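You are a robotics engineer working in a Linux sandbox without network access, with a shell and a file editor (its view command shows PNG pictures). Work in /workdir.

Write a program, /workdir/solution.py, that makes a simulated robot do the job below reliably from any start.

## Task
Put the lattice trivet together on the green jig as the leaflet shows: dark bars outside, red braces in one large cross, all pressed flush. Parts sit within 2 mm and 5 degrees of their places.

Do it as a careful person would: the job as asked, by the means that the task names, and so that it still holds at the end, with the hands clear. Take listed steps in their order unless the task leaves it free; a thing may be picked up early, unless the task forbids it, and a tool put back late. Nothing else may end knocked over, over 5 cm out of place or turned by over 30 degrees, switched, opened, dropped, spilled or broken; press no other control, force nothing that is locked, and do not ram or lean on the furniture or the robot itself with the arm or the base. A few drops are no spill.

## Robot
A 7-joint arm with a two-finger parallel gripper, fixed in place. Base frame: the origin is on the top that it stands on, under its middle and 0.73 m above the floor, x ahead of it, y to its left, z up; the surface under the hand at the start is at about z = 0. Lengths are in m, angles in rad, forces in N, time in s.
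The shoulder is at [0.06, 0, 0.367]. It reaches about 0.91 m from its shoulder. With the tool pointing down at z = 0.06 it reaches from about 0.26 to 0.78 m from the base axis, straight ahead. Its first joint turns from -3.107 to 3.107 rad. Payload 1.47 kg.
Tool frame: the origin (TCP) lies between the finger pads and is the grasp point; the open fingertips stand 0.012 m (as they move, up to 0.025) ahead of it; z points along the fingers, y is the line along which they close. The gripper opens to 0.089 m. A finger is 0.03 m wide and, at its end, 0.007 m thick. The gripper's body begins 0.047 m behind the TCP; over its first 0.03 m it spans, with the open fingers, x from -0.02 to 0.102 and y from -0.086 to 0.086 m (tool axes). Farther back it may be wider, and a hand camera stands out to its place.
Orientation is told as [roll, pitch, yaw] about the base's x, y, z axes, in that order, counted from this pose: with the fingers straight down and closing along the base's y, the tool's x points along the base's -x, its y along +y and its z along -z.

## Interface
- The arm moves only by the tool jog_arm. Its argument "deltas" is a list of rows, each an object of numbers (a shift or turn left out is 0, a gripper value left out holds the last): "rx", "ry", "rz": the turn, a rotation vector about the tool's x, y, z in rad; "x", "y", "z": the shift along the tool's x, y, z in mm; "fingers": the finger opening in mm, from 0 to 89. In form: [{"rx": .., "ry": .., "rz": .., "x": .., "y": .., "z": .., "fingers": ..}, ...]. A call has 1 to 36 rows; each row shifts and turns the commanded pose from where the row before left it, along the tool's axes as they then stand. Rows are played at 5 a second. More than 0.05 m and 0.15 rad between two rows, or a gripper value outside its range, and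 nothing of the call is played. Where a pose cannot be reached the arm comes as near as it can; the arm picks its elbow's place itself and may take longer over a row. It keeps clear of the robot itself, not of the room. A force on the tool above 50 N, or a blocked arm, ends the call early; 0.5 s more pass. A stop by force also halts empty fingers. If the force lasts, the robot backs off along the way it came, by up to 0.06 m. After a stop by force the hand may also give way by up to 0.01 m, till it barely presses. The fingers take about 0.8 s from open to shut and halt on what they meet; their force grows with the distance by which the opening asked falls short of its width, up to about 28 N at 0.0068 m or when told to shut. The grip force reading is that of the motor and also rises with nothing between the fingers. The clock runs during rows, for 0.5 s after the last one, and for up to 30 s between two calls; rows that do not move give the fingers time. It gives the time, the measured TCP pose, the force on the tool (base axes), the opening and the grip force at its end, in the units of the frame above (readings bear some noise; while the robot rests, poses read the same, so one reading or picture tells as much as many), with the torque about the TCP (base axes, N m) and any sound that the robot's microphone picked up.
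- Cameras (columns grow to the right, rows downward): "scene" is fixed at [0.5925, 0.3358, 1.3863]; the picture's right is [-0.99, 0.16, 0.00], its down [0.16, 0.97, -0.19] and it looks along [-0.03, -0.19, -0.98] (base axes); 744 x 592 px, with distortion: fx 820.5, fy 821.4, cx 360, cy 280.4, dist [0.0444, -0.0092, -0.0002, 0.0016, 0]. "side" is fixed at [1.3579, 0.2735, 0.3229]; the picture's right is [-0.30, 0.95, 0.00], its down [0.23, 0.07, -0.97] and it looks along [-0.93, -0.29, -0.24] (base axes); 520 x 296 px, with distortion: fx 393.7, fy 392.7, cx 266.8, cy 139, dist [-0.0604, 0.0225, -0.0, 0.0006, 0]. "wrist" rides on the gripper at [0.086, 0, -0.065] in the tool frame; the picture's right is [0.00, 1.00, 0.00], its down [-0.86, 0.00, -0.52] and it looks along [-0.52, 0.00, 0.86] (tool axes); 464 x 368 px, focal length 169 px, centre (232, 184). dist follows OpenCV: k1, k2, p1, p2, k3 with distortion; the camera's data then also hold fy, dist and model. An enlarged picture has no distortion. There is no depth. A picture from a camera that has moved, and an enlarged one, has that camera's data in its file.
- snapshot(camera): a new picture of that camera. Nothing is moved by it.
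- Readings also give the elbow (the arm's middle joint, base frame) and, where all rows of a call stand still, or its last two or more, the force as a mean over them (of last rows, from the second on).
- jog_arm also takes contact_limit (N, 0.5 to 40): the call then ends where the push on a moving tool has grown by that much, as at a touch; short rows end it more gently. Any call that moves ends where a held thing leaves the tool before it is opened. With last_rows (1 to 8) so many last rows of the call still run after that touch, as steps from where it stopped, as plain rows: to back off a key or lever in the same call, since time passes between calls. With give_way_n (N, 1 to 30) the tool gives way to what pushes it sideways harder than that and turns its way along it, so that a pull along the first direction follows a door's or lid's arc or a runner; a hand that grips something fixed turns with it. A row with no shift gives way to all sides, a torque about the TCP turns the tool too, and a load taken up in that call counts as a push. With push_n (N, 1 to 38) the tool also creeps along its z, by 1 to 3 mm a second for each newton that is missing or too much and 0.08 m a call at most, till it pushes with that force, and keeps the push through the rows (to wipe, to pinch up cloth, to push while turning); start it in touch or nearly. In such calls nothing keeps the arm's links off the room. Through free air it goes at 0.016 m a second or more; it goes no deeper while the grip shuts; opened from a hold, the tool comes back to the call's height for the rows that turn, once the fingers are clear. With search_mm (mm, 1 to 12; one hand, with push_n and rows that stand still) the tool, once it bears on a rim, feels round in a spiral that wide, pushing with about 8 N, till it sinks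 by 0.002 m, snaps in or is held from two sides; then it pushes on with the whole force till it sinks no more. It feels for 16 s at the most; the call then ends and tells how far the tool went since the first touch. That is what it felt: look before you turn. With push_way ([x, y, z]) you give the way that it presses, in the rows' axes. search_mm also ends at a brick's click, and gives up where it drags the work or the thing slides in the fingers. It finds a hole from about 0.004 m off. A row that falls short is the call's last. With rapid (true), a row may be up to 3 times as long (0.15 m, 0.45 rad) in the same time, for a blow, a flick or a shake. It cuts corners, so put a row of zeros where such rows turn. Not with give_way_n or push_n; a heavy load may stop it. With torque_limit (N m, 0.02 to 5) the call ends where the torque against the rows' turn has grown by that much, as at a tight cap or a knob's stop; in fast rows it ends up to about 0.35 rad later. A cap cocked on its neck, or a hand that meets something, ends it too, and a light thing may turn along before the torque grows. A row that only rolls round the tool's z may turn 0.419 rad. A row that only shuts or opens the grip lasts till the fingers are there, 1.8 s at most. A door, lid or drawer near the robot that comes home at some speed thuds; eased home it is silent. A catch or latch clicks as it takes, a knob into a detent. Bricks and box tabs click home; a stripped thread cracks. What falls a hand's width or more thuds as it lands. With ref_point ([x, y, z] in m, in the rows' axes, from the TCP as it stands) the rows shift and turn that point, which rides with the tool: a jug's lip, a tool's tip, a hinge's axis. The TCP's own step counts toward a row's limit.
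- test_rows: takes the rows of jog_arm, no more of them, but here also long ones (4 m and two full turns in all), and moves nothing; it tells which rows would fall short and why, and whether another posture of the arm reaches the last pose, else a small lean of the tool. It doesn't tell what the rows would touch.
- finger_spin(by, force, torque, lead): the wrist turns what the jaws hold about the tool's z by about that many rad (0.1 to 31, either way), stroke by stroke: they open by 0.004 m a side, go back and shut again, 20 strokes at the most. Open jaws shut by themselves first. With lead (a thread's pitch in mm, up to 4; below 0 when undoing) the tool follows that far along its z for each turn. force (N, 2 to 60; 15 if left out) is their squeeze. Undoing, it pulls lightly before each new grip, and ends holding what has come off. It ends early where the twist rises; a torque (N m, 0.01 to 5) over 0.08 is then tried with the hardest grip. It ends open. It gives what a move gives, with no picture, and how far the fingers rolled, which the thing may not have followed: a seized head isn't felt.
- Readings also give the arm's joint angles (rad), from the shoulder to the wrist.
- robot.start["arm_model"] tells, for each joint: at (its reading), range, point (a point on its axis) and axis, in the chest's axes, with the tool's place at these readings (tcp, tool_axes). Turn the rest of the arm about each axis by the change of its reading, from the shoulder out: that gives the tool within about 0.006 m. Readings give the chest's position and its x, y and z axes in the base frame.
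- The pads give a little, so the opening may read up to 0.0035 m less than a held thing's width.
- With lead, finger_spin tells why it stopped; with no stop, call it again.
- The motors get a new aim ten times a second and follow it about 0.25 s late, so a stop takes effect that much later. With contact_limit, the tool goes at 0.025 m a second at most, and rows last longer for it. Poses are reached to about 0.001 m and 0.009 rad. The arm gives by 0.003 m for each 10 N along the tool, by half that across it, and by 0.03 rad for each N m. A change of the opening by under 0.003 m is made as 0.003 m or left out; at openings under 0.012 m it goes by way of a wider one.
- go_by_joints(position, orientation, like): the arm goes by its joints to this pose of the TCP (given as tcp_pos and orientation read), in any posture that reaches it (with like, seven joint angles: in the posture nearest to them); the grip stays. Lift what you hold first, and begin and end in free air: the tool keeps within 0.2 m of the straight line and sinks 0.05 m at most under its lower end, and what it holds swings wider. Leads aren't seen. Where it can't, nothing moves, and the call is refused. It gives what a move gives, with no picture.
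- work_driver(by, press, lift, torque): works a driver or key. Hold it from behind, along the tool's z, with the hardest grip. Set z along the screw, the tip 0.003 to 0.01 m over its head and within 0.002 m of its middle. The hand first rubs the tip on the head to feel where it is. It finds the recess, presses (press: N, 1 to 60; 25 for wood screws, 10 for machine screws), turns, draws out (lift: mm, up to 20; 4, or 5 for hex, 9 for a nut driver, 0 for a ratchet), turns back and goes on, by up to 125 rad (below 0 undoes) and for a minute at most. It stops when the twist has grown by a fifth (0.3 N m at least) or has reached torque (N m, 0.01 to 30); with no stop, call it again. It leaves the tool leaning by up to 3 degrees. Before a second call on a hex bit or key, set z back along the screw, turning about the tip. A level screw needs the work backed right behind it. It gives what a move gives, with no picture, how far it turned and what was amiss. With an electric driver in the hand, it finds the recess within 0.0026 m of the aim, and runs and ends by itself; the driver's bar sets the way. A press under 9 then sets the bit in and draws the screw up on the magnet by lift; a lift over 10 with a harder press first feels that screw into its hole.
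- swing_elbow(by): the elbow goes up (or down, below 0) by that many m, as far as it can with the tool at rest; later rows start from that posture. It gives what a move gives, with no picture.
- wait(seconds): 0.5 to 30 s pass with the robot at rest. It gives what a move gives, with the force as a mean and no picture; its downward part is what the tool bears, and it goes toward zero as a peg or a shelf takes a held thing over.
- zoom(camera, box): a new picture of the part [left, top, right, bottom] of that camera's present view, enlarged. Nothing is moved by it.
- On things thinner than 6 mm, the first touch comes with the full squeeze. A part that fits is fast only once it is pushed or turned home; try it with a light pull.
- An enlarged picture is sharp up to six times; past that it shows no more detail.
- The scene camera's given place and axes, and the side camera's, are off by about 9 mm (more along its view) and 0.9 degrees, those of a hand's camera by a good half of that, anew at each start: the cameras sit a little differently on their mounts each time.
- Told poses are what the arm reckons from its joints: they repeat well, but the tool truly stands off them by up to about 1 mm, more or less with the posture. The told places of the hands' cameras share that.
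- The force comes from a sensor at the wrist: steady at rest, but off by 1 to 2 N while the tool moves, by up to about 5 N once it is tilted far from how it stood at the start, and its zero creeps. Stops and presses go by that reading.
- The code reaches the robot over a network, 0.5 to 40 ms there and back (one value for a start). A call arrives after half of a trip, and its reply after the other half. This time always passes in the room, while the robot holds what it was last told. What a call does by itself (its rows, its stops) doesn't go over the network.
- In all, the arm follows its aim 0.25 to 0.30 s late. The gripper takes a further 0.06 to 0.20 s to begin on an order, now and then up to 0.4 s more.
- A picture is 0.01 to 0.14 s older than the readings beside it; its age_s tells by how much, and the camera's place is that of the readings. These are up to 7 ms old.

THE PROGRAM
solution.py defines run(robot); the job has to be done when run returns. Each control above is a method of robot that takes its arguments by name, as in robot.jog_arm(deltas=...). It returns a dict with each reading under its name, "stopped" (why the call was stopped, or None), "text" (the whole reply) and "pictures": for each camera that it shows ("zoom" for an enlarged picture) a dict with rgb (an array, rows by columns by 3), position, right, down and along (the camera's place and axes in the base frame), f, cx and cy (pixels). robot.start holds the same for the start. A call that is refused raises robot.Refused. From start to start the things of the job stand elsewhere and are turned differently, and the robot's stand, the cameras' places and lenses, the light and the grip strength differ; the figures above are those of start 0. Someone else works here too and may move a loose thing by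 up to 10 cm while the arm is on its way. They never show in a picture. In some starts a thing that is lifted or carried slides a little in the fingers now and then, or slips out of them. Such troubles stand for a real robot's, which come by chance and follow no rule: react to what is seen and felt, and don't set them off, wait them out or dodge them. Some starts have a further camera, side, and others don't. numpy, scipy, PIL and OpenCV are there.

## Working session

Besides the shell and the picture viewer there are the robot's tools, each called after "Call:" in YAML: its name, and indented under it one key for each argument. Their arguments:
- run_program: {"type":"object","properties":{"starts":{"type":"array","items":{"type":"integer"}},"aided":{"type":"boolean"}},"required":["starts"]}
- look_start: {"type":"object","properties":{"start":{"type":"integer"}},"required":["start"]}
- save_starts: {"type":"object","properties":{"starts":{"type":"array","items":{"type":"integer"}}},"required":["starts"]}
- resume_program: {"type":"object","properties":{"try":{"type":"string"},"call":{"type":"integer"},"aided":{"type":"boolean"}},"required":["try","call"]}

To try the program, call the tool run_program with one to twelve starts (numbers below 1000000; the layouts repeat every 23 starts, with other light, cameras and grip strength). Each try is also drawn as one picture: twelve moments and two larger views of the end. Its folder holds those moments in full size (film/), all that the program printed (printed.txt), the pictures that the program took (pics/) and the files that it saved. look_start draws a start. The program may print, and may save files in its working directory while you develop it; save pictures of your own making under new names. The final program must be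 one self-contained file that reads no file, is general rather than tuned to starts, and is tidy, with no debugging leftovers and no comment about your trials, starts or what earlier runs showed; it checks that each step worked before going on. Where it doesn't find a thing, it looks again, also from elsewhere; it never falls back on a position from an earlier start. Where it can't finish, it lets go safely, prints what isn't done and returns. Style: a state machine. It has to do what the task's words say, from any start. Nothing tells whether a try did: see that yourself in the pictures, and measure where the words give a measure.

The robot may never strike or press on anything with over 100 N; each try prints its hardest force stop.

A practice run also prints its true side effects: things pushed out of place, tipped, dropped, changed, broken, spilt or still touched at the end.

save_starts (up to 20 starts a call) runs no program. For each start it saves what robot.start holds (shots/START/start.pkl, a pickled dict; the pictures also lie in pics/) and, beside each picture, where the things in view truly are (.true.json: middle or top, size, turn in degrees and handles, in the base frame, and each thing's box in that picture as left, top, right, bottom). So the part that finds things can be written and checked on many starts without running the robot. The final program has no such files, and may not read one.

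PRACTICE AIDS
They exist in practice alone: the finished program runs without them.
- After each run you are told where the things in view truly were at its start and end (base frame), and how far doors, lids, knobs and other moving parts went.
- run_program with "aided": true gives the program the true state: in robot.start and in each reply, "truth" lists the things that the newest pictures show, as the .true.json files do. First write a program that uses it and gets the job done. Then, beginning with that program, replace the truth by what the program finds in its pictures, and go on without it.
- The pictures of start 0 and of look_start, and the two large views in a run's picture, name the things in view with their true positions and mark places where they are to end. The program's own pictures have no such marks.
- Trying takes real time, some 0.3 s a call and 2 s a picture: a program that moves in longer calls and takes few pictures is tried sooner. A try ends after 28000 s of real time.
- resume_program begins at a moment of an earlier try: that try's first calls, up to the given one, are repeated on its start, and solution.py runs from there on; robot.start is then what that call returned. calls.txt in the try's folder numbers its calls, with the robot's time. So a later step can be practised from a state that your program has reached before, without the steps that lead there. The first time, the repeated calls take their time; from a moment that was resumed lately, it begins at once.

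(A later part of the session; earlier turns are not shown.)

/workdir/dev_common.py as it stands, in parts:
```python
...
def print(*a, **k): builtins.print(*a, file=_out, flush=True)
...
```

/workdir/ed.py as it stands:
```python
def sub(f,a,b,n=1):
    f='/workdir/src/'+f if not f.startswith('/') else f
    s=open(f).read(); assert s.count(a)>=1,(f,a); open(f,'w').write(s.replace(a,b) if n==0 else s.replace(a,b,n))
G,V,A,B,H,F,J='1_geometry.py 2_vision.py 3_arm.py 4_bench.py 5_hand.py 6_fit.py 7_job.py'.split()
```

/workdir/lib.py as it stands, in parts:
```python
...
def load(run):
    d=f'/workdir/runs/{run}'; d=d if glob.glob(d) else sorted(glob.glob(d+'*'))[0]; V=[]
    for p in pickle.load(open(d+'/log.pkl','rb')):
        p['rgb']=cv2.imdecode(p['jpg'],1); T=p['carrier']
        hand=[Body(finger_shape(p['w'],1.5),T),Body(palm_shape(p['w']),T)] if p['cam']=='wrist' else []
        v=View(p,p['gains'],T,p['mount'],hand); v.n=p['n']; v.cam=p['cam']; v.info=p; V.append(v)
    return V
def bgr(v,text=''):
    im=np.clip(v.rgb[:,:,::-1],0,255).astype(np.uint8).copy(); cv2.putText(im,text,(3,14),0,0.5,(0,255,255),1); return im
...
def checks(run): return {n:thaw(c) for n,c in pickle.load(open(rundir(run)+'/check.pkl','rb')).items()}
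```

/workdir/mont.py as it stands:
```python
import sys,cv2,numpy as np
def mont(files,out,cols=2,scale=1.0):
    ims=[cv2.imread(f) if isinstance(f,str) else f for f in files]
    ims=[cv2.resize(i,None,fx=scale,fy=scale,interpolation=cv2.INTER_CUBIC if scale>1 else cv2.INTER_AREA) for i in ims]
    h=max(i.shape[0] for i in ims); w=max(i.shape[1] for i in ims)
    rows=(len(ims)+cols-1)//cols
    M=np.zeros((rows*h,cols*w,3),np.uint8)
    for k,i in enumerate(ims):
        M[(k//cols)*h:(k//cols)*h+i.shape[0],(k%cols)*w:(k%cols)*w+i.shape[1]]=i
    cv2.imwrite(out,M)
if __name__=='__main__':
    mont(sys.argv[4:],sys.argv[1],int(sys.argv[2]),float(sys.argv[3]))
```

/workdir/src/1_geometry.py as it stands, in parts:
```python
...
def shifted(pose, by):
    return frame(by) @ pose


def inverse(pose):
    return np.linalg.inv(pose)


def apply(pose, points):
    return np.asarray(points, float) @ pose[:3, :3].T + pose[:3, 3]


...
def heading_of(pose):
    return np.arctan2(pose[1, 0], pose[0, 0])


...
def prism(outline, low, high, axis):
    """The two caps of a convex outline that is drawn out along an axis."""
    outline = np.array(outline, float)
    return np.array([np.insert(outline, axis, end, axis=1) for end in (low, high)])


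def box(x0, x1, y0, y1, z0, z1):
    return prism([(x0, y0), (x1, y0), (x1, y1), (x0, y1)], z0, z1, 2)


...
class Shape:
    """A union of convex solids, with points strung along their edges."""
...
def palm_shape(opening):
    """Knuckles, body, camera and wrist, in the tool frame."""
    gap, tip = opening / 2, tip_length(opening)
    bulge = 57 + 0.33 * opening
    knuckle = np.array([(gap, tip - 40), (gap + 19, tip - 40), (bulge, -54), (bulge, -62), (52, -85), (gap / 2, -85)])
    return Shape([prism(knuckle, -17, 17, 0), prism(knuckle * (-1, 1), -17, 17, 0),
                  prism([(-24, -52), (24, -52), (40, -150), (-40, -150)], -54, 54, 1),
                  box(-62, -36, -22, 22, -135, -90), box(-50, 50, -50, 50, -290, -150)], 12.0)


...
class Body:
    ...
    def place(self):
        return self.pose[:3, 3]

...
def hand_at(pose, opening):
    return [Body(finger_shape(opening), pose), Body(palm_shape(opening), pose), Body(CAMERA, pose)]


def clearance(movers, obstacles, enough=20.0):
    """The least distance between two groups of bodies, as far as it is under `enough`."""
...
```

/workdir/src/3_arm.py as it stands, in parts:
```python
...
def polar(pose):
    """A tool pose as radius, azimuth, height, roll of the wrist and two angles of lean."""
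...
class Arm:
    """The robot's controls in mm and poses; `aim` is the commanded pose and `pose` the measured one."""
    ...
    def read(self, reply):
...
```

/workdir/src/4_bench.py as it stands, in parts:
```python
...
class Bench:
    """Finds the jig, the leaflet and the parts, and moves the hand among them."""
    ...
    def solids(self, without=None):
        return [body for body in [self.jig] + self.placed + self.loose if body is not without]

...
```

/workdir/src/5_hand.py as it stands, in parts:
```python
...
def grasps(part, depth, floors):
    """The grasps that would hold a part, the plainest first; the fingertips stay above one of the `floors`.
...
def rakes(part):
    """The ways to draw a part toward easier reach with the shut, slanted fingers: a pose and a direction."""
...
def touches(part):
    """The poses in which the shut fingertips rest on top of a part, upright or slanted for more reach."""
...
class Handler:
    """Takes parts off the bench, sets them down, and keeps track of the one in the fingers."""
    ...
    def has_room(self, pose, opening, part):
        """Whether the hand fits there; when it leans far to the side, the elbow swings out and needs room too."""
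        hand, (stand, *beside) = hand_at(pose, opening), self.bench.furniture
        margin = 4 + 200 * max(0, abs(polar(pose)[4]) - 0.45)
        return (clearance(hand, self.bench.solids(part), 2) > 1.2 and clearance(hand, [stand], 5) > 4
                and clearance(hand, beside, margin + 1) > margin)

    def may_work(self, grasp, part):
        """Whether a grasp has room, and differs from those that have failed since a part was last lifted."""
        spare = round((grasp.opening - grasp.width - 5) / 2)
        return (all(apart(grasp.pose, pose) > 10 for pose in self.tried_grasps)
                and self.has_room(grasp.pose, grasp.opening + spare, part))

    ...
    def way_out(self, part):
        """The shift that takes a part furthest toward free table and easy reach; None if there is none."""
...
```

```bash
cd /workdir && cat > t14.py <<'EOF'
exec(open('lib.py').read())
import types
def rebuild(run,n):
    c=checks(run)[n]
    arm=Arm.__new__(Arm); vars(arm).update(c['arm']); arm.try_out=lambda p:(True,True)
    bench=Bench(arm); vars(bench).update({k:v for k,v in c['bench'].items() if not(isinstance(v,str))}); bench.arm=arm
    return arm,bench,Handler(arm,bench)
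if __name__=='__main__':
    arm,bench,h=rebuild('023_start55',547)
    for p in bench.loose: print(p.colour,p.place,np.degrees(heading_of(p.pose)),p.known)
    print('jig',bench.jig.place,'leaflet',bench.furniture[1].place,np.degrees(heading_of(bench.furniture[1].pose)))
    part=[p for p in bench.loose if p.known and p.place[1]<-660][0]
    G=list(grasps(part,6.0,(bench.ground,bench.jig.place[2]+16)))
    print(len(G),'in reach')
    R=[g for g in G if h.may_work(g,part)]; print(len(R),'roomy')
    for g in G[:6]: print(polar(g.pose),clearance(hand_at(g.pose,g.opening),bench.furniture[1:],100),clearance(hand_at(g.pose,g.opening),bench.solids(part),100))
    K=list(rakes(part)); print(len(K),'rakes',sum(h.has_room(k[0],0,part) for k in K))
    s=h.way_out(part); print('way',s)
    T=list(touches(part)); print(len(T),'touches',sum(h.has_room(shifted(t,(0,0,1)),0,part) for t in T))
EOF
python3 t14.py
```

```text
red [ 315.231 -669.214    6.69 ] 158.31417118995384 True
red [ 483.822 -340.603    4.404] 178.29695788905028 True
jig [ 355.315 -280.701   11.424] leaflet [ 182.287 -415.859   -0.576] 135.84795811877552
1786 in reach
0 roomy
[705.497  -1.223  33.552  -2.297  -0.     -0.   ] -64.90414664878296 100
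[705.497  -1.223  33.552   0.845  -0.     -0.   ] -29.15387245345113 100
[705.497  -1.223  33.552  -2.297  -0.     -0.   ] -64.90414664878296 100
[705.497  -1.223  33.552   0.845  -0.     -0.   ] -29.15387245345113 100
[705.497  -1.223  33.552  -2.297  -0.     -0.   ] -64.90414664878296 100
[705.497  -1.223  33.552   0.845  -0.     -0.   ] -29.15387245345113 100
54 rakes 0
way [62.729 64.537  0.   ]
420 touches 0
```

View /workdir/runs/023_start55/film.png

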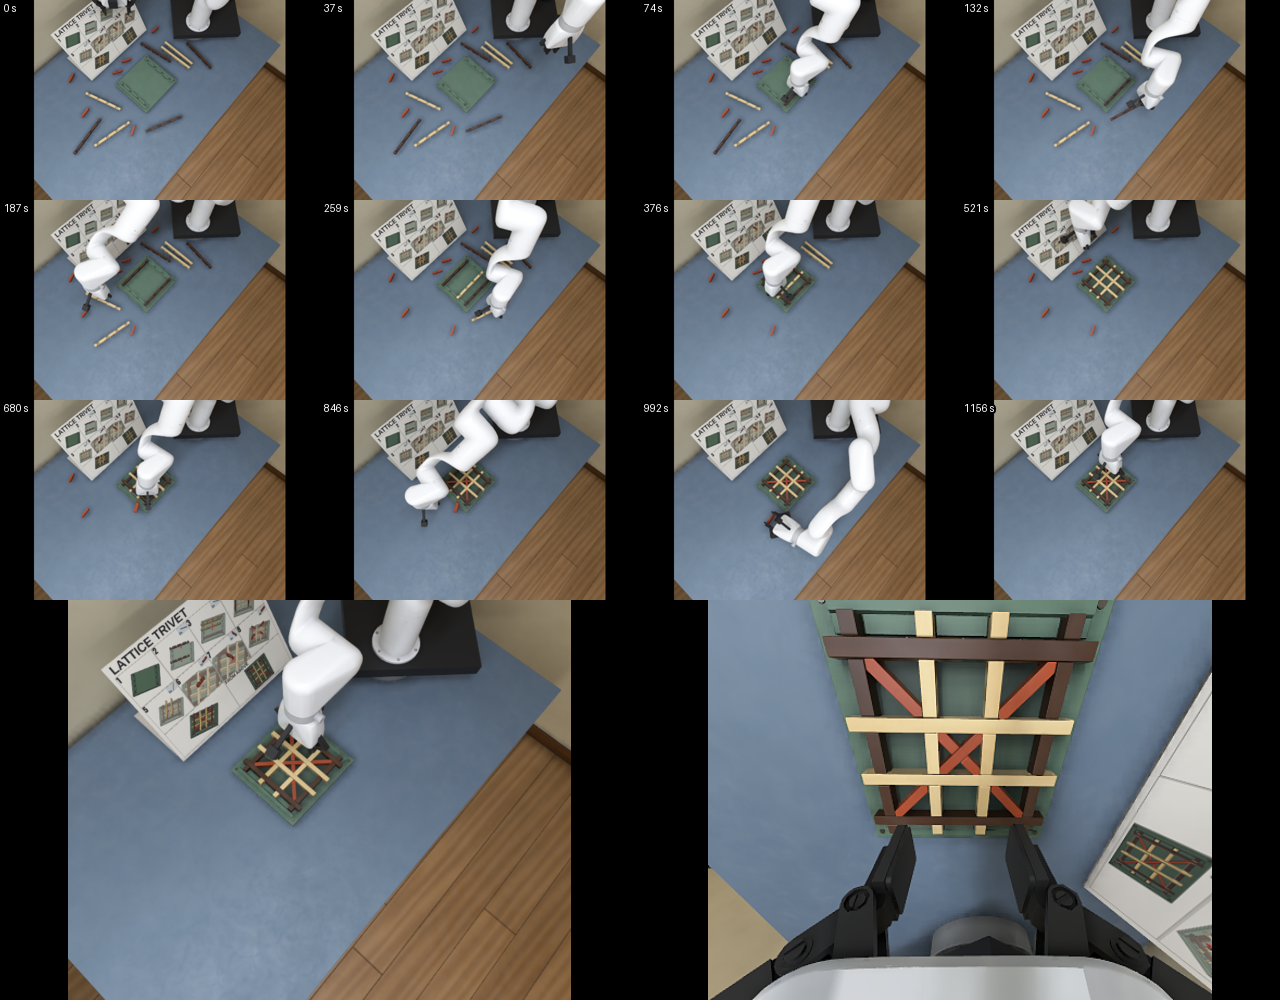

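```bash
cd /workdir && python3 - <<'EOF'
from ed import *
sub(G, '''box(-62, -36, -22, 22, -135, -90), box(-50, 50, -50, 50, -290, -150)], 12.0)''', '''box(-62, -36, -22, 22, -135, -90), prism(wrist, -290, -150, 2)], 12.0)''')
sub(G, '''    return Shape([prism(knuckle, -17, 17, 0)''', '''    wrist = [(54 * np.cos(angle), 54 * np.sin(angle)) for angle in np.arange(0.5, 8) * np.pi / 4]
    return Shape([prism(knuckle, -17, 17, 0)''')
EOF
python3 t14.py; ls pics | head -50; ls runs/023_start55/film
```

```text
red [ 315.231 -669.214    6.69 ] 158.31417118995384 True
red [ 483.822 -340.603    4.404] 178.29695788905028 True
jig [ 355.315 -280.701   11.424] leaflet [ 182.287 -415.859   -0.576] 135.84795811877552
1786 in reach
0 roomy
[705.497  -1.223  33.552  -2.297  -0.     -0.   ] -64.90414664878296 100
[705.497  -1.223  33.552   0.845  -0.     -0.   ] -29.15387245345113 100
[705.497  -1.223  33.552  -2.297  -0.     -0.   ] -64.90414664878296 100
[705.497  -1.223  33.552   0.845  -0.     -0.   ] -29.15387245345113 100
[705.497  -1.223  33.552  -2.297  -0.     -0.   ] -64.90414664878296 100
[705.497  -1.223  33.552   0.845  -0.     -0.   ] -29.15387245345113 100
54 rakes 0
way [62.729 64.537  0.   ]
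420 touches 0
a.png
b.png
00_0s.png
01_37s.png
02_74s.png
03_132s.png
04_187s.png
05_259s.png
06_376s.png
07_521s.png
08_680s.png
09_846s.png
10_992s.png
11_1156s.png
```

```bash
cd /workdir && cat > t15.py <<'EOF'
exec(open('t14.py').read().split("if __name__")[0])
arm,bench,h=rebuild('023_start55',547)
part=[p for p in bench.loose if p.known and p.place[1]<-660][0]
G=list(grasps(part,6.0,(bench.ground,bench.jig.place[2]+16)))
res=[]
for g in G[::1]:
    H=hand_at(g.pose,g.opening)
    res.append((min(clearance(H,[f],60) for f in bench.furniture[1:]),[[round(clearance([b],[f],60)) for b in H] for f in bench.furniture[1:]],polar(g.pose)))
res.sort(key=lambda r:-r[0])
for r in res[:8]: print(r)
H=hand_at(G[1].pose,22); print([[round(clearance([b],[f],60)) for b in H] for f in bench.furniture[1:]])
print(apply(inverse(bench.furniture[1].pose),part.place))
EOF
python3 t15.py
```

```text
(np.float64(3.441480355924682), [[34, 3, 60], [60, 60, 60]], array([722.862,  -1.179,  32.118,   0.775,  -0.359,  -0.179]))
(np.float64(3.441480355924682), [[34, 3, 60], [60, 60, 60]], array([722.862,  -1.179,  32.118,   0.775,  -0.359,  -0.179]))
(np.float64(3.441480355924682), [[34, 3, 60], [60, 60, 60]], array([722.757,  -1.178,  32.676,   0.775,  -0.359,  -0.179]))
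(np.float64(3.441480355924682), [[34, 3, 60], [60, 60, 60]], array([722.757,  -1.178,  32.676,   0.775,  -0.359,  -0.179]))
(np.float64(3.0664363151646317), [[34, 3, 60], [60, 60, 60]], array([724.511,  -1.181,  32.078,   0.784,  -0.292,  -0.113]))
(np.float64(3.0664363151646317), [[34, 3, 60], [60, 60, 60]], array([724.511,  -1.181,  32.078,   0.784,  -0.292,  -0.113]))
(np.float64(2.652613752130522), [[35, 3, 60], [60, 60, 60]], array([724.576,  -1.181,  31.515,   0.784,  -0.292,  -0.113]))
(np.float64(2.652613752130522), [[35, 3, 60], [60, 60, 60]], array([724.576,  -1.181,  31.515,   0.784,  -0.292,  -0.113]))
[[14, -29, 60], [60, 39, 60]]
[-271.865   89.177    7.266]
```

View /workdir/runs/023_start55/film/09_846s.png

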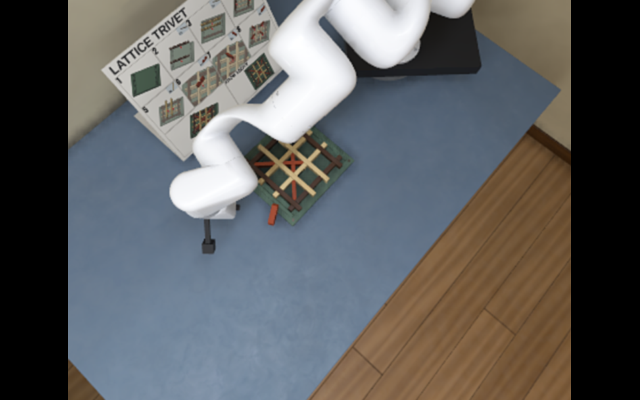

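```bash
cd /workdir && cat > t15.py <<'EOF'
exec(open('t14.py').read().split("if __name__")[0])
arm,bench,h=rebuild('023_start55',547)
part=[p for p in bench.loose if p.known and p.place[1]<-660][0]
_in=in_reach
for st in (640,644,647):
    in_reach=lambda pose,stretch=None:_in(pose,st)
    G=list(grasps(part,6.0,(bench.ground,bench.jig.place[2]+16)))
    R=[g for g in G if h.may_work(g,part)]; print(st,len(G),len(R),polar(R[0].pose) if R else None)
in_reach=_in
K=list(rakes(part))
for k,w in K:
    H=hand_at(k,0); print(polar(k),round(clearance(H,bench.furniture[1:],60)),round(clearance(H,bench.solids(part),60)))
EOF
python3 t15.py | head -30
```

```text
640 1786 0 None
644 1860 0 None
647 1884 0 None
[718.672  -1.21   34.015   0.831  -0.418  -0.458] -20 60
[718.672  -1.21   34.015  -2.311  -0.418  -0.458] -58 60
[723.056  -1.204  33.4     0.745  -0.607  -0.265] 2 60
[723.056  -1.204  33.4    -2.397  -0.607  -0.265] -40 60
[714.963  -1.216  33.401   0.918  -0.208  -0.629] -43 60
[714.963  -1.216  33.401  -2.223  -0.208  -0.629] -73 60
[717.168  -1.208  32.724   0.829  -0.507  -0.553] -19 60
[717.168  -1.208  32.724  -2.312  -0.507  -0.553] -58 60
[721.615  -1.202  32.172   0.725  -0.7    -0.351] 2 60
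[721.615  -1.202  32.172  -2.417  -0.7    -0.351] -40 60
[713.506  -1.214  32.172   0.935  -0.288  -0.728] -43 60
[713.506  -1.214  32.172  -2.207  -0.288  -0.728] -73 60
[716.008  -1.206  31.053   0.828  -0.595  -0.648] -13 60
[716.008  -1.206  31.053  -2.314  -0.595  -0.648] -57 60
[720.511  -1.201  30.572   0.704  -0.794  -0.436] 8 60
[720.511  -1.201  30.572  -2.438  -0.794  -0.436] -38 60
[712.389  -1.213  30.572   0.953  -0.366  -0.828] -40 60
[712.389  -1.213  30.572  -2.189  -0.366  -0.828] -72 60
[718.672  -1.21   34.015   0.831  -0.418  -0.458] -20 60
[718.672  -1.21   34.015  -2.311  -0.418  -0.458] -58 60
[723.056  -1.204  33.4     0.745  -0.607  -0.265] 2 60
[723.056  -1.204  33.4    -2.397  -0.607  -0.265] -40 60
[714.963  -1.216  33.401   0.918  -0.208  -0.629] -43 60
[714.963  -1.216  33.401  -2.223  -0.208  -0.629] -73 60
[717.168  -1.208  32.724   0.829  -0.507  -0.553] -19 60
[717.168  -1.208  32.724  -2.312  -0.507  -0.553] -58 60
[721.615  -1.202  32.172   0.725  -0.7    -0.351] 2 60
```

```bash
cd /workdir && cat > t16.py <<'EOF'
exec(open('lib.py').read())
for run,(x,y,a) in {'023_start56':(394,-621,176),'023_start50':(518,-319,-179),'023_start47':(302,-622,178),'023_start49':(464,-331,179)}.items():
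    c=checks(run); c=c[min(c)]; L=c['bench']['furniture'][1]
    print(run, apply(inverse(L.pose),(x,y,133)), np.degrees(heading_of(L.pose)),a)
EOF
python3 t16.py; awk '/#5[3-6][0-9] /{f=1} /#600 /{f=0} f' runs/023_start56/log.txt | cut -c1-200 | head -70
```

```text
023_start56 [ -4.956  97.191 132.872] 175.40019484508505 176
023_start50 [  0.4    93.848 132.674] -178.4375994093967 -179
023_start47 [ -2.695  98.737 132.779] 178.09691119426046 178
023_start49 [ -0.341  92.46  132.676] 179.33947636478106 179
   #531 jog n17  [ 636.3 -402.2   68.7] F [0.5, -0.3, -0.4] w 20.9 M [0.04, 0.09, 0.02] q [-0.5  1.2 -0.1  0.9  0.1  1.   0.3] t 760.9  {'mean force': [0.74, -0.33, -0.28]}
    grasp [701.435  -0.611  34.622  -0.329  -0.      0.   ] 22 [ 0.    -0.015 26.862]
    refit red 1.0 0.001 1.0 [-0.002  1.484  0.421]
   #533 jog n11  [ 633.7 -400.6   50.9] F [0.5, -0.4, -0.4] w 20.9 M [0.05, 0.06, 0.03] q [-0.5  1.2 -0.1  0.9  0.1  1.   0.3] t 763.8  {'mean force': [0.42, -0.33, -0.38]}
   #534 jog n10 {'contact_limit': 6} [ 634.  -400.9   34.8] F [0.6, -0.2, -0.2] w 20.9 M [0.01, 0.08, 0.01] q [-0.5  1.3 -0.1  0.9  0.1  1.   0.3] t 766.4  {'mean force': [0.58, -0.23, -0.22]}
   #535 jog n1  [ 634.  -400.9   34.9] F [0.7, -0.2, -0.1] w 9.9 M [0.03, 0.09, 0.03] q [-0.5  1.3 -0.1  0.9  0.1  1.   0.3] t 767.4  {'mean force': [0.61, -0.17, -0.14]}
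   #536 jog n7  [ 634.  -400.7   64.9] F [0.5, -0.2, -0.3] w 9.9 M [0.03, 0.06, 0.02] q [-0.5  1.2 -0.1  0.9  0.1  1.   0.3] t 769.3  {'mean force': [0.36, -0.15, -0.36]}
    held same  0.96 0.96 0.47 ends 1.0 [ 0.12  -0.055 26.978] d [ 0.038 -0.055  0.258] [-0.401 -7.732  4.891]
STATE insert 11
   #539 jog n20  [ 450.5 -350.9   68.5] F [0.7, -0.2, -0.2] w 9.9 M [0.03, 0.11, 0.03] q [-0.6  0.6 -0.1  2.   0.1  0.5 -0. ] t 774.1  {'mean force': [0.55, -0.22, -0.21]}
    held same  0.99 0.99 -0.37 ends 1.0 [ 0.882 -0.102 26.148] d [ 0.526 -0.055 -0.574] [-0.693  6.964  1.769]
    lattice 0.75 [-1.395 -0.773  0.515] [ 0.188 -0.165 -1.661]
   #542 jog n6  [ 452.3 -349.6   65.6] F [0.5, -0.2, -0.2] w 9.9 M [0.02, 0.07, 0.02] q [-0.6  0.6 -0.1  2.   0.1  0.5 -0. ] t 777.2  {'mean force': [0.47, -0.23, -0.25]}
    err [ -0.021  -0.153 -18.245] [-3.753 -3.076 -0.596] release 7.378376500626288
   #543 jog n14 {'contact_limit': 4} [ 452.2 -349.9   53.9] F [0.4, -0.2, -0.2] w 9.9 M [0.02, 0.06, 0.02] q [-0.6  0.7 -0.1  2.   0.1  0.5 -0. ] t 780.6  {'mean force': [0.46, -0.11, -0.17]}
    above -0.8337384050093135 [-0.057  0.801] [-0.031 -0.002]
   #544 jog n4  [ 452.2 -349.9   53.8] F [0.5, -0.1, 0.0] w 18.0 M [0.0, 0.07, 0.02] q [-0.6  0.7 -0.1  2.   0.1  0.5 -0. ] t 782.4  {'mean force': [0.46, -0.12, -0.1]}
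   #545 jog n4  [ 452.4 -350.1   68.3] F [0.5, -0.2, -0.3] w 18.0 M [0.01, 0.07, 0.02] q [-0.6  0.6 -0.1  2.   0.1  0.5 -0. ] t 783.8  {'mean force': [0.47, -0.12, -0.22]}
STATE press 11
   #546 jog n6  [ 450.5 -351.5   64.1] F [0.5, -0.3, -0.1] w 0.0 M [0.02, 0.07, 0.01] q [-0.6  0.6 -0.1  2.   0.1  0.5 -0. ] t 785.5  {'mean force': [0.55, -0.23, -0.19]}
   #547 jog n15 {'contact_limit': 12} [ 451.6 -351.2   52.4] F [0.2, 0.2, 0.8] w 0.0 M [0.03, 0.06, 0.03] q [-0.6  0.7 -0.1  2.   0.1  0.5 -0. ] t 789.0 stopped in row 14: touch 
    proud 12 -0.002721352601206206
   #548 jog n5  [ 451.5 -351.2   81.6] F [0.5, -0.1, -0.3] w 0.0 M [0.01, 0.07, 0.02] q [-0.6  0.6 -0.1  2.   0.1  0.5 -0. ] t 790.6  {'mean force': [0.45, -0.08, -0.23]}
   #549 jog n4  [ 451.5 -351.2   81.6] F [0.6, -0.1, -0.4] w 24.0 M [0.02, 0.08, 0.03] q [-0.6  0.6 -0.1  2.   0.1  0.5 -0. ] t 792.4  {'mean force': [0.5, -0.1, -0.37]}
    refit red 1.0 0.0 1.0 [ 1.58   0.71  -0.268]
Setback: the corner brace is not seen in its place.
STATE recover 11
   #551 jog n4  [ 451.4 -350.8  108.8] F [0.4, 0.0, -0.5] w 24.0 M [-0.01, 0.05, 0.01] q [-0.6  0.5 -0.1  2.   0.1  0.6 -0. ] t 793.8  {'mean force': [0.35, 0.03, -0.15]}
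STATE choose 11
CHECKPOINT 551
STATE rescue 11
   #553 jog n7  [ 460.9 -217.4  111.1] F [0.5, -0.1, -0.3] w 24.0 M [0.0, 0.06, 0.01] q [-0.4  0.4 -0.1  2.3  0.1  0.5  0.2] t 796.3  {'mean force': [0.44, 0.07, -0.39]}
   #556 jog n9  [ 346.8 -389.8  111.5] F [0.5, 0.0, -0.3] w 24.0 M [-0.02, 0.07, 0.02] q [-0.7  0.4 -0.2  2.2  0.2  0.6 -0.2] t 799.3  {'mean force': [0.14, -0.1, -0.25]}
   #559 jog n9  [ 490.1 -250.   111.7] F [0.3, 0.0, -0.2] w 24.0 M [-0.01, 0.04, 0.02] q [-0.4  0.5 -0.1  2.1  0.1  0.6  0.2] t 802.2  {'mean force': [0.4, 0.12, -0.12]}
    stray 704 113.664
    id red [ 455.6 -349.6   27.1] [0.029 0.07  0.075 0.5   0.086 0.121 0.107 0.119 0.052 0.088 0.355 0.398]
    stray at [ 453.414 -351.272   22.307] -0.057786899317026394 [ 452.145 -350.265   20.466] [-0.001  0.027  1.   ] 0.029317721416694142
   #562 jog n9  [ 300.6 -336.3   88.2] F [0.8, 0.0, -0.4] w 24.0 M [-0.03, 0.09, 0.0] q [-1.3  0.3  0.4  2.7  0.4 -0.1 -0.6] t 807.3  {'mean force': [0.79, -0.18, 0.02]}
   #565 jog n6  [ 316.5 -354.8  112.2] F [0.4, 0.0, -0.1] w 24.0 M [-0.02, 0.07, 0.02] q [-0.7  0.3 -0.2  2.4  0.2  0.5 -0.2] t 809.6  {'mean force': [0.27, 0.02, -0.24]}
   #568 jog n10  [ 403.5 -247.6  112.6] F [0.4, -0.1, -0.2] w 24.0 M [0.0, 0.05, 0.03] q [-0.6  0.3 -0.   2.4  0.   0.4 -0.6] t 812.8  {'mean force': [0.47, -0.05, -0.35]}
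    stray 743 113.664
    id red [ 455.6 -349.9   24.3] [0.05  0.078 0.08  0.577 0.134 0.153 0.426 0.495 0.095 0.128 0.133 0.265]
    stray at [ 453.035 -351.814   21.315] 0.0313833305525838 [ 453.391 -352.184   20.095] [0.001 0.015 1.   ] 0.050199456328431646
    off 2.6369060423368085
STATE take 11
STATE make_room 11
Setback: a part cannot be gripped where it lies.
STATE recover 11
   #570 jog n3  [ 403.5 -247.7  112.6] F [0.3, -0.3, -0.2] w 24.0 M [0.03, 0.05, 0.02] q [-0.6  0.3 -0.   2.4  0.   0.4 -0.6] t 827.5  {'mean force': [0.32, -0.23, -0.29]}
STATE choose 11
CHECKPOINT 570
STATE rescue 11
   #572 jog n10  [ 348.5 -390.1  111. ] F [0.5, 0.0, -0.3] w 24.0 M [-0.01, 0.07, 0.02] q [-0.7  0.4 -0.2  2.2  0.2  0.6 -0.3] t 830.6  {'mean force': [0.36, -0.28, -0.16]}
   #575 jog n9  [ 493.7 -252.4  111.8] F [0.5, -0.2, -0.3] w 24.0 M [0.01, 0.06, 0.03] q [-0.4  0.5 -0.2  2.1  0.1  0.6  0.2] t 833.6  {'mean force': [0.47, 0.08, -0.25]}
   #578 jog n5  [ 462.5 -220.1  111.9] F [0.5, 0.0, -0.3] w 24.0 M [-0.02, 0.09, 0.02] q [-0.3  0.4 -0.2  2.3  0.1  0.5  0.2] t 835.7  {'mean force': [0.31, 0.1, -0.2]}
    stray 696 113.664
    id red [ 456.1 -350.6   27. ] [0.032 0.063 0.067 0.509 0.085 0.12  0.108 0.348 0.054 0.101 0.371 0.394]
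    stray at [ 453.223 -351.085   22.305] -0.06021501037650434 [ 451.928 -350.062   20.543] [-0.001  0.02   1.   ] 0.0322068625896479
   #581 jog n9  [ 301.2 -336.6   89. ] F [0.9, 0.0, -0.5] w 24.0 M [-0.03, 0.11, 0.01] q [-1.2  0.3  0.3  2.6  0.5 -0.1 -0.6] t 840.7  {'mean force': [0.79, 0.0, -0.17]}
   #584 jog n6  [ 316.2 -355.6  112.7] F [0.5, -0.1, -0.4] w 24.0 M [-0.01, 0.07, 0.02] q [-0.7  0.3 -0.3  2.4  0.2  0.5 -0.3] t 843.0  {'mean force': [0.4, 0.17, -0.52]}
   #587 jog n5  [ 346.6 -387.5  112.5] F [0.4, -0.1, -0.4] w 24.0 M [-0.02, 0.05, 0.02] q [-0.7  0.4 -0.3  2.2  0.2  0.5 -0.3] t 845.1  {'mean force': [0.59, -0.17, -0.47]}
    stray 2367 113.664
    id red [ 475.7 -339.7   -9.6] [0.439 0.113 0.119 0.331 0.236 0.177 0.188 0.334 0.487 0.278 0.432 0.38 ]
    stray at [ 455.85  -355.199   23.666] 0.7094056465089621 [ 461.921 -359.446   18.833] [0.379 0.748 0.545] 0.11308270095177875
    off 20.298215375389887
STATE take 11
STATE make_room 11
    drag [535.526  -0.734  50.519   0.005  -0.002   0.35 ] [-12.448 -89.135   0.   ] [ 461.921 -359.446   18.833]
   #590 jog n9  [ 456.7 -359.5   72. ] F [0.2, -0.1, -0.1] w 0.0 M [0.0, 0.03, 0.02] q [-0.6  0.9 -0.2  1.5  0.2  1.1 -0.1] t 854.3  {'mean force': [0.33, -0.05, -0.06]}
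   #591 jog n20 {'contact_limit': 3} [ 456.6 -359.9   56.4] F [0.0, 0.3, 0.6] w 0.0 M [-0.01, 0.03, 0.03] q [-0.6  0.9 -0.2  1.5  0.2  1.1 -0.1] t 857.5 stopped in row 13: touch 
```

```bash
cd /workdir && awk '/#7[5-9][0-9] /{f=1} f' runs/023_start57/log.txt | grep -vE "^   #|CHECK" | cut -c1-200 | head -150
```

```text
    held same  0.63 0.66 -2.39 ends 1.0 [-14.93   -0.279  24.597] d [ 1.42  -0.279 -3.787] [-0.273 49.073  2.568]
    down -3.6412314754253785
STATE choose 13
STATE inspect 13
    id red [421.6 204.6   4.7] [0.037 0.246 0.098 0.264 0.076 0.273]
STATE choose 13
STATE take 13
    grasp [414.392   0.51   34.595  -0.784  -0.001   0.001] 22 [-0.    -0.024 26.862]
    refit red 1.0 0.006 1.0 [-0.306 -0.1    0.279]
    held same  0.98 0.98 0.35 ends 1.0 [ 0.587 -0.148 27.142] d [ 0.141 -0.148  0.252] [ 0.287 -3.69   2.421]
STATE insert 13
    held same  0.95 0.94 -0.53 ends 1.0 [ 1.294 -0.093 26.311] d [ 0.515  0.052 -0.585] [0.789 1.607 1.907]
    lattice 0.2 [ 0.305 -0.019 -0.055] [0.025 0.062 0.343]
    err [  0.519   0.467 -21.447] [-1.697  1.139 -3.167] release 7.238849524742452
    above 13.511202439011555 [-0.146 -0.285] [-0.004 -0.001]
      push 13.211202439011558 [ 0.204 -0.213] [-0.635  0.28  -0.305] [0.042 0.014 0.01 ]
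    above 13.511202439011555 [ 0.207 -0.212] [ 0.794 -0.001]
      push 13.311202439011552 [0.486 0.071] [-0.308 -0.043 -0.273] [ 0.007 -0.035 -0.   ]
    above 13.61120243901155 [-1.699 -0.576] [-0.805 -0.001]
      push 13.311202439011552 [-1.35  -0.221] [-0.185 -0.573 -0.313] [-0.071 -0.071  0.029]
    above 13.211202439011558 [-0.155  0.846] [-0.009  0.698]
      push 13.011202439011555 [0.054 1.059] [-0.074 -0.389 -0.151] [-0.049 -0.021  0.01 ]
    above 13.211202439011558 [ 0.206 -0.496] [-0.009 -0.702]
      push 13.011202439011555 [-0.078 -0.639] [-0.083 -0.085 -0.121] [-0.035 -0.007 -0.   ]
    above 13.111202439011564 [1.475 0.076] [ 1.591 -0.002]
      push 12.811202439011552 [1.753 0.36 ] [-0.7   -0.251  0.093] [-0.015  0.226 -0.01 ]
    above 13.41120243901156 [-1.703 -0.293] [-1.605 -0.001]
      push 13.111202439011564 [-1.283 -0.009] [-0.364 -0.03  -0.343] [-0.014 -0.    -0.   ]
Setback: the part did not go in.
STATE recover 13
STATE set_down 13
    held same  0.85 0.98 0.45 ends 1.0 [ 0.613 -0.138 26.449] d [-0.11  -0.042 -0.434] [  0.887 -31.727   1.592]
    down 0.2964135984239178
STATE choose 13
STATE rescue 13
    stray 0 113.664
STATE survey 13
STATE choose 13
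STATE inspect 13
    id red [668.2  70.1   4.7] [0.049 0.245 0.106 0.291 0.08  0.263]
STATE choose 13
STATE take 13
    grasp [610.089   0.118  34.462   0.778  -0.001  -0.   ] 22 [ 0.    -0.019 26.862]
    refit red 0.98 0.001 1.0 [-0.654  0.695  0.441]
    held same  0.94 0.94 0.31 ends 1.0 [-0.298 -0.131 27.388] d [ 0.201 -0.131  0.131] [ 0.822 -6.24   2.878]
STATE insert 13
    held same  0.96 0.92 -0.76 ends 1.0 [ 0.729 -0.131 26.169] d [ 0.957 -0.007 -1.086] [ 0.891 11.179  1.063]
    lattice 0.33 [1.777 0.03  0.227] [ 0.267 -0.109 -0.913]
    err [  0.125   0.253 -20.882] [ 0.43  -6.711  0.763] release 6.834272571437559
    above 13.44852301442021 [0.355 0.495] [0.001 0.   ]
      push 13.44852301442021 [0.213 1.061] [1.113 0.771 1.538] [ 0.021  0.092 -0.01 ]
    above 13.548523014420205 [0.213 1.202] [0.47  0.325]
      push 13.348523014420202 [0.496 0.778] [0.723 1.782 1.289] [-0.028  0.099 -0.02 ]
    above 13.44852301442021 [0.001 1.697] [0.726 0.96 ]
      push 13.248523014420208 [0.284 1.414] [1.098 1.648 1.198] [-0.007  0.035 -0.04 ]
    above 13.44852301442021 [0.567 1.556] [1.112 1.539]
      push 13.148523014420213 [0.779 1.768] [0.821 0.396 0.478] [-0.042  0.028 -0.03 ]
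    above 13.44852301442021 [1.274 1.697] [1.546 1.749]
      push 13.148523014420213 [1.628 1.91 ] [0.496 0.764 0.679] [ 0.042  0.042 -0.02 ]
    above 13.348523014420202 [0.991 2.546] [1.808 2.153]
      push 13.048523014420205 [1.628 2.617] [0.206 0.672 0.73 ] [ 0.028  0.085 -0.01 ]
    above 13.348523014420202 [0.708 0.283] [0.801 0.   ]
      push 13.148523014420213 [ 1.062 -0.071] [0.851 1.429 1.248] [-0.064  0.064 -0.05 ]
    above 13.548523014420205 [0.92  0.495] [1.124 0.544]
      push 13.248523014420208 [1.274 0.566] [0.164 0.46  0.76 ] [-0.021  0.092 -0.02 ]
    above 13.44852301442021 [-0.706 -0.   ] [-0.799  0.   ]
      push 13.248523014420208 [-0.423  0.141] [0.702 0.318 0.859] [-0.014 -0.028 -0.01 ]
    above 13.348523014420202 [-0.423  0.848] [0.001 0.7  ]
      push 13.148523014420213 [-0.211  0.919] [0.61  0.637 0.849] [-0.007  0.007 -0.02 ]
Setback: the part did not go in.
STATE recover 13
STATE set_down 13
    held same  0.81 0.96 0.58 ends 1.0 [-0.342 -0.167 26.914] d [-0.177 -0.02  -0.326] [  1.047 -32.417   0.922]
    down 0.4335104982459299
STATE choose 13
STATE rescue 13
    stray 0 113.664
STATE survey 13
STATE choose 13
STATE inspect 13
    id red [449.5 225.9   4.8] [0.015 0.235 0.073 0.253 0.053 0.27 ]
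STATE choose 13
STATE take 13
    grasp [450.922   0.521  34.613  -0.002   0.001   0.   ] 22 [ 0.     0.021 26.862]
    refit red 0.97 0.002 1.0 [-0.309 -0.606  0.426]
    held same  0.96 0.96 0.55 ends 1.0 [-0.794 -0.092 27.206] d [-0.039 -0.092  0.284] [-0.119 -9.297  3.691]
STATE insert 13
    held same  0.94 0.94 -0.56 ends 1.0 [ 0.12  -0.088 26.171] d [ 0.695 -0.011 -0.748] [-0.018  6.397  2.498]
    lattice 0.38 [ 0.119 -0.528  0.252] [ 0.364  0.005 -1.307]
    err [  1.46    0.041 -19.589] [ 0.154  4.304 -5.346] release 7.135515288431314
    above 8.457581654276098 [-0.255 -0.051] [-0.031 -0.001]
      push 6.257581654276095 [-0.275  0.373] [-1.25   1.281  3.47 ] [-0.071  0.056 -0.011]
    above -0.2424183457239053 [-0.259  1.008] [-0.552  0.47 ]
STATE press 13
    proud 12 -0.10068625352798932
    refit red 0.98 0.064 1.0 [-0.095 -0.324 -0.038]
STATE choose 14
STATE finish 14
The trivet is put together.
placed 14 real 1777 cpu 118 calls 917 pics 282 t 1327
```

```bash
cd /workdir && grep -E "lattice|STATE (press|rescue)|proud" runs/023_start57/log.txt | tail -32 | tr '\n' '|' | cut -c1-2500; python3 - <<'EOF'
exec(open('lib.py').read())
V=load('023_start57')
idx=[i for i,v in enumerate(V) if 700<v.n and v.cam=='wrist']
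print([(i,V[i].n) for i in idx])
sel=[i for i in idx if V[i].n<800 or V[i].n>890]
mont([bgr(V[i],f'{i} #{V[i].n}') for i in sel],'/workdir/pics/a.png',6,0.55)
EOF
```

```text
STATE press 6|    proud 12 0.09931374647200641|    lattice 0.84 [0.121 0.21  0.284] [-0.012 -0.07  -0.147]|STATE press 7|    proud 12 -0.0006862535279879012|    lattice 0.78 [-0.137 -0.068  0.182] [-0.271 -0.194 -0.509]|STATE press 8|    proud 12 -0.0006862535279879012|    lattice 0.8 [-0.328  0.096  0.002] [ 0.247 -0.121 -0.582]|STATE press 9|    proud 12 -0.20068625352799074|STATE rescue 10|    lattice 0.72 [0.262 0.328 0.4  ] [-0.081 -0.013  0.167]|STATE press 10|    proud 12 -0.10068625352798932|STATE rescue 11|    lattice 0.71 [-0.892 -0.275  0.314] [ 0.172  0.022 -1.717]|STATE press 11|    proud 12 -0.20068625352799074|STATE rescue 12|    lattice 0.86 [-0.272  0.262  0.053] [ 0.154  0.108 -0.371]|STATE press 12|    proud 12 -0.30068625352799216|STATE rescue 13|STATE rescue 13|    lattice 0.2 [ 0.305 -0.019 -0.055] [0.025 0.062 0.343]|STATE rescue 13|    lattice 0.33 [1.777 0.03  0.227] [ 0.267 -0.109 -0.913]|STATE rescue 13|    lattice 0.38 [ 0.119 -0.528  0.252] [ 0.364  0.005 -1.307]|STATE press 13|    proud 12 -0.10068625352798932|
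[(230, 703), (231, 706), (232, 709), (233, 712), (234, 715), (235, 718), (236, 721), (237, 725), (238, 728), (239, 731), (240, 734), (241, 737), (242, 740), (243, 743), (244, 748), (245, 751), (246, 758), (247, 759), (248, 762), (249, 767), (250, 770), (251, 771), (252, 796), (253, 803), (254, 806), (255, 809), (260, 818), (261, 819), (262, 822), (263, 827), (264, 830), (265, 831), (266, 866), (267, 873), (268, 876), (269, 879), (274, 888), (275, 889), (276, 892), (277, 897), (278, 900), (279, 901), (280, 913), (281, 917)]
```

View /workdir/pics/a.png

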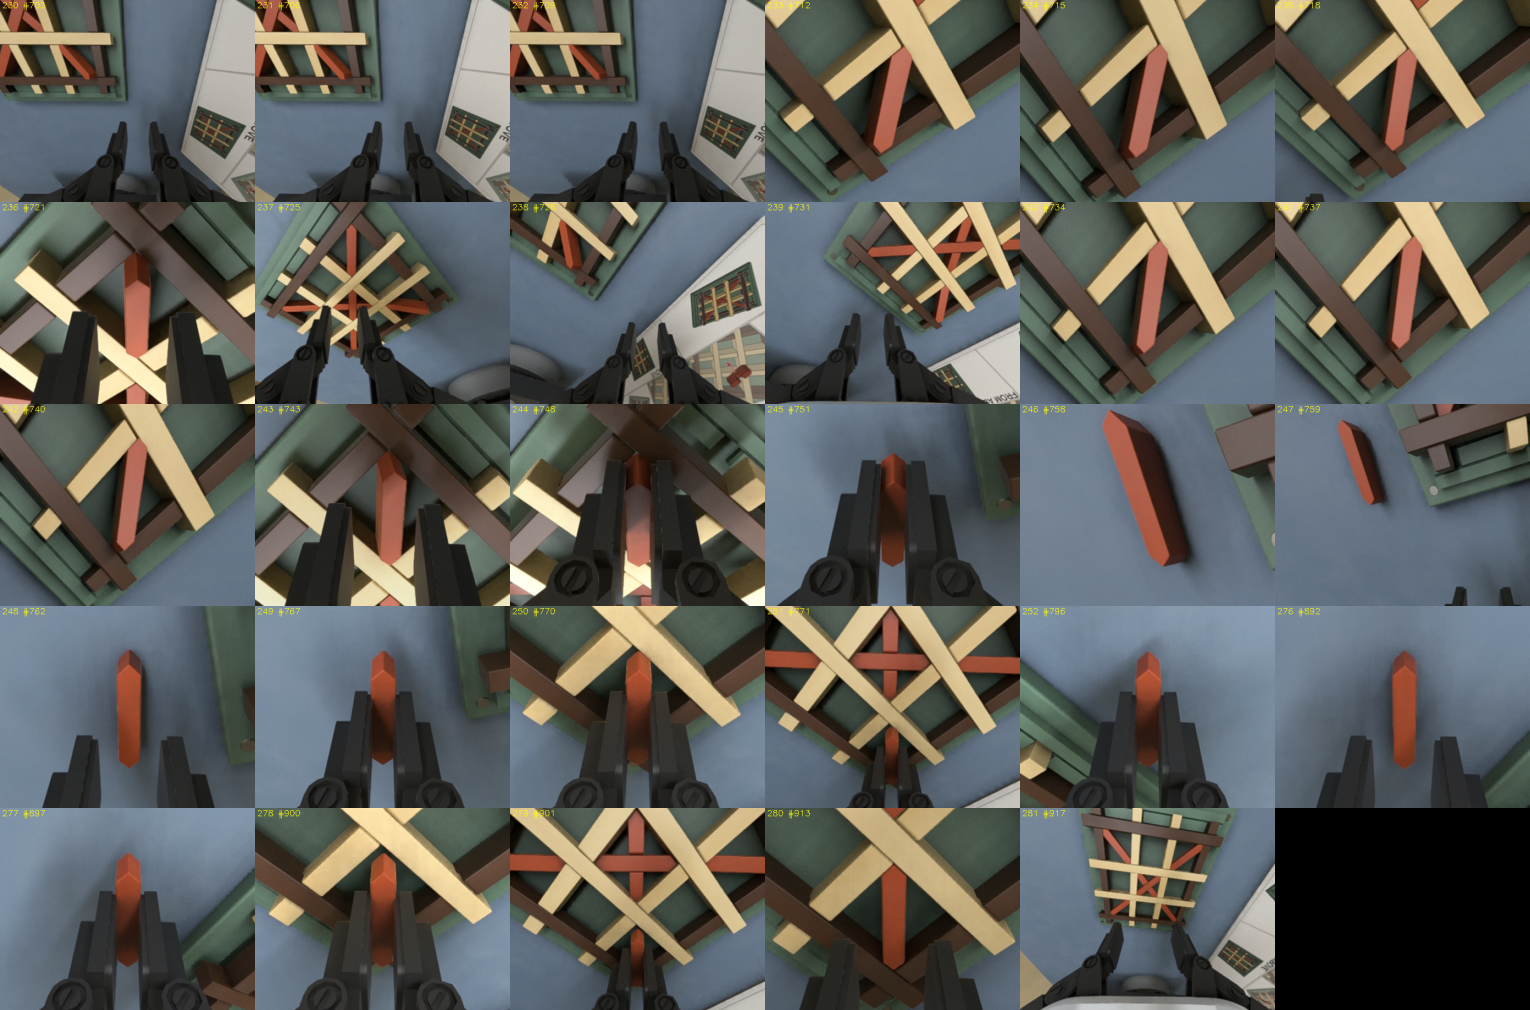

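```bash
cd /workdir && python3 - <<'EOF'
exec(open('lib.py').read())
V=load('023_start57')
mont([bgr(V[i],f'{i} #{V[i].n}') for i in (237,244,251,253,279,281)],'/workdir/pics/a.png',3,1.1)
EOF
awk '/#74[0-9] /{f=1} /#752 /{f=0} f' runs/023_start57/log.txt | cut -c1-200 | head -40
```

```text
   #742 jog n29  [445.8  -1.8  88. ] F [1.0, 0.9, 0.9] w 21.2 M [-0.1, 0.14, -0.01] q [ 0.   0.3  0.   2.4 -0.3  0.6  2.7] t 1091.7  {'mean force': [1.04, 0.9, 0.92]}
    grasp [381.632  -0.018  55.122  -2.355  -0.178   0.127] 21 [-16.      2.102  27.134]
    refit red 0.4 0.152 1.0 [-1.086  3.162 -3.432]
   #744 jog n13  [442.   -0.9  67.8] F [0.9, 0.4, 1.2] w 21.2 M [-0.03, 0.11, -0.02] q [ 0.   0.4  0.   2.4 -0.3  0.5  2.8] t 1094.9  {'mean force': [0.89, 0.52, 0.97]}
   #745 jog n11 {'contact_limit': 6} [440.4  -2.8  53. ] F [1.0, 1.1, 4.1] w 21.2 M [-0.07, 0.19, -0.02] q [ 0.   0.4 -0.   2.4 -0.4  0.5  2.8] t 1097.7  {'mean force': [1.04, 1.14, 3.93]}
   #746 jog n1  [440.3  -3.7  52.9] F [1.8, -1.0, 3.4] w 11.3 M [-0.07, 0.05, 0.41] q [ 0.   0.4 -0.   2.4 -0.4  0.5  2.8] t 1098.9  {'mean force': [1.35, 0.12, 3.3]}
   #747 jog n7  [439.6  -3.   81.3] F [0.6, 2.8, -0.4] w 10.3 M [-0.03, 0.17, 0.32] q [ 0.   0.3  0.   2.4 -0.3  0.5  2.8] t 1100.8  {'mean force': [0.75, 2.91, -0.43]}
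    held same  0.0 0.0 0.0 ends 0.88 [-16.35   -0.     28.384] d [ 0. -0. -0.] [ 0.  0. -0.]
STATE set_down 13
   #750 jog n27  [433.8 199.   56.6] F [0.9, 0.7, 0.6] w 9.9 M [-0.1, 0.15, 0.0] q [-0.1  0.5  0.5  2.4 -0.7  0.4  1.3] t 1107.5  {'mean force': [1.0, 0.68, 0.64]}
    held same  0.63 0.66 -2.39 ends 1.0 [-14.93   -0.279  24.597] d [ 1.42  -0.279 -3.787] [-0.273 49.073  2.568]
```

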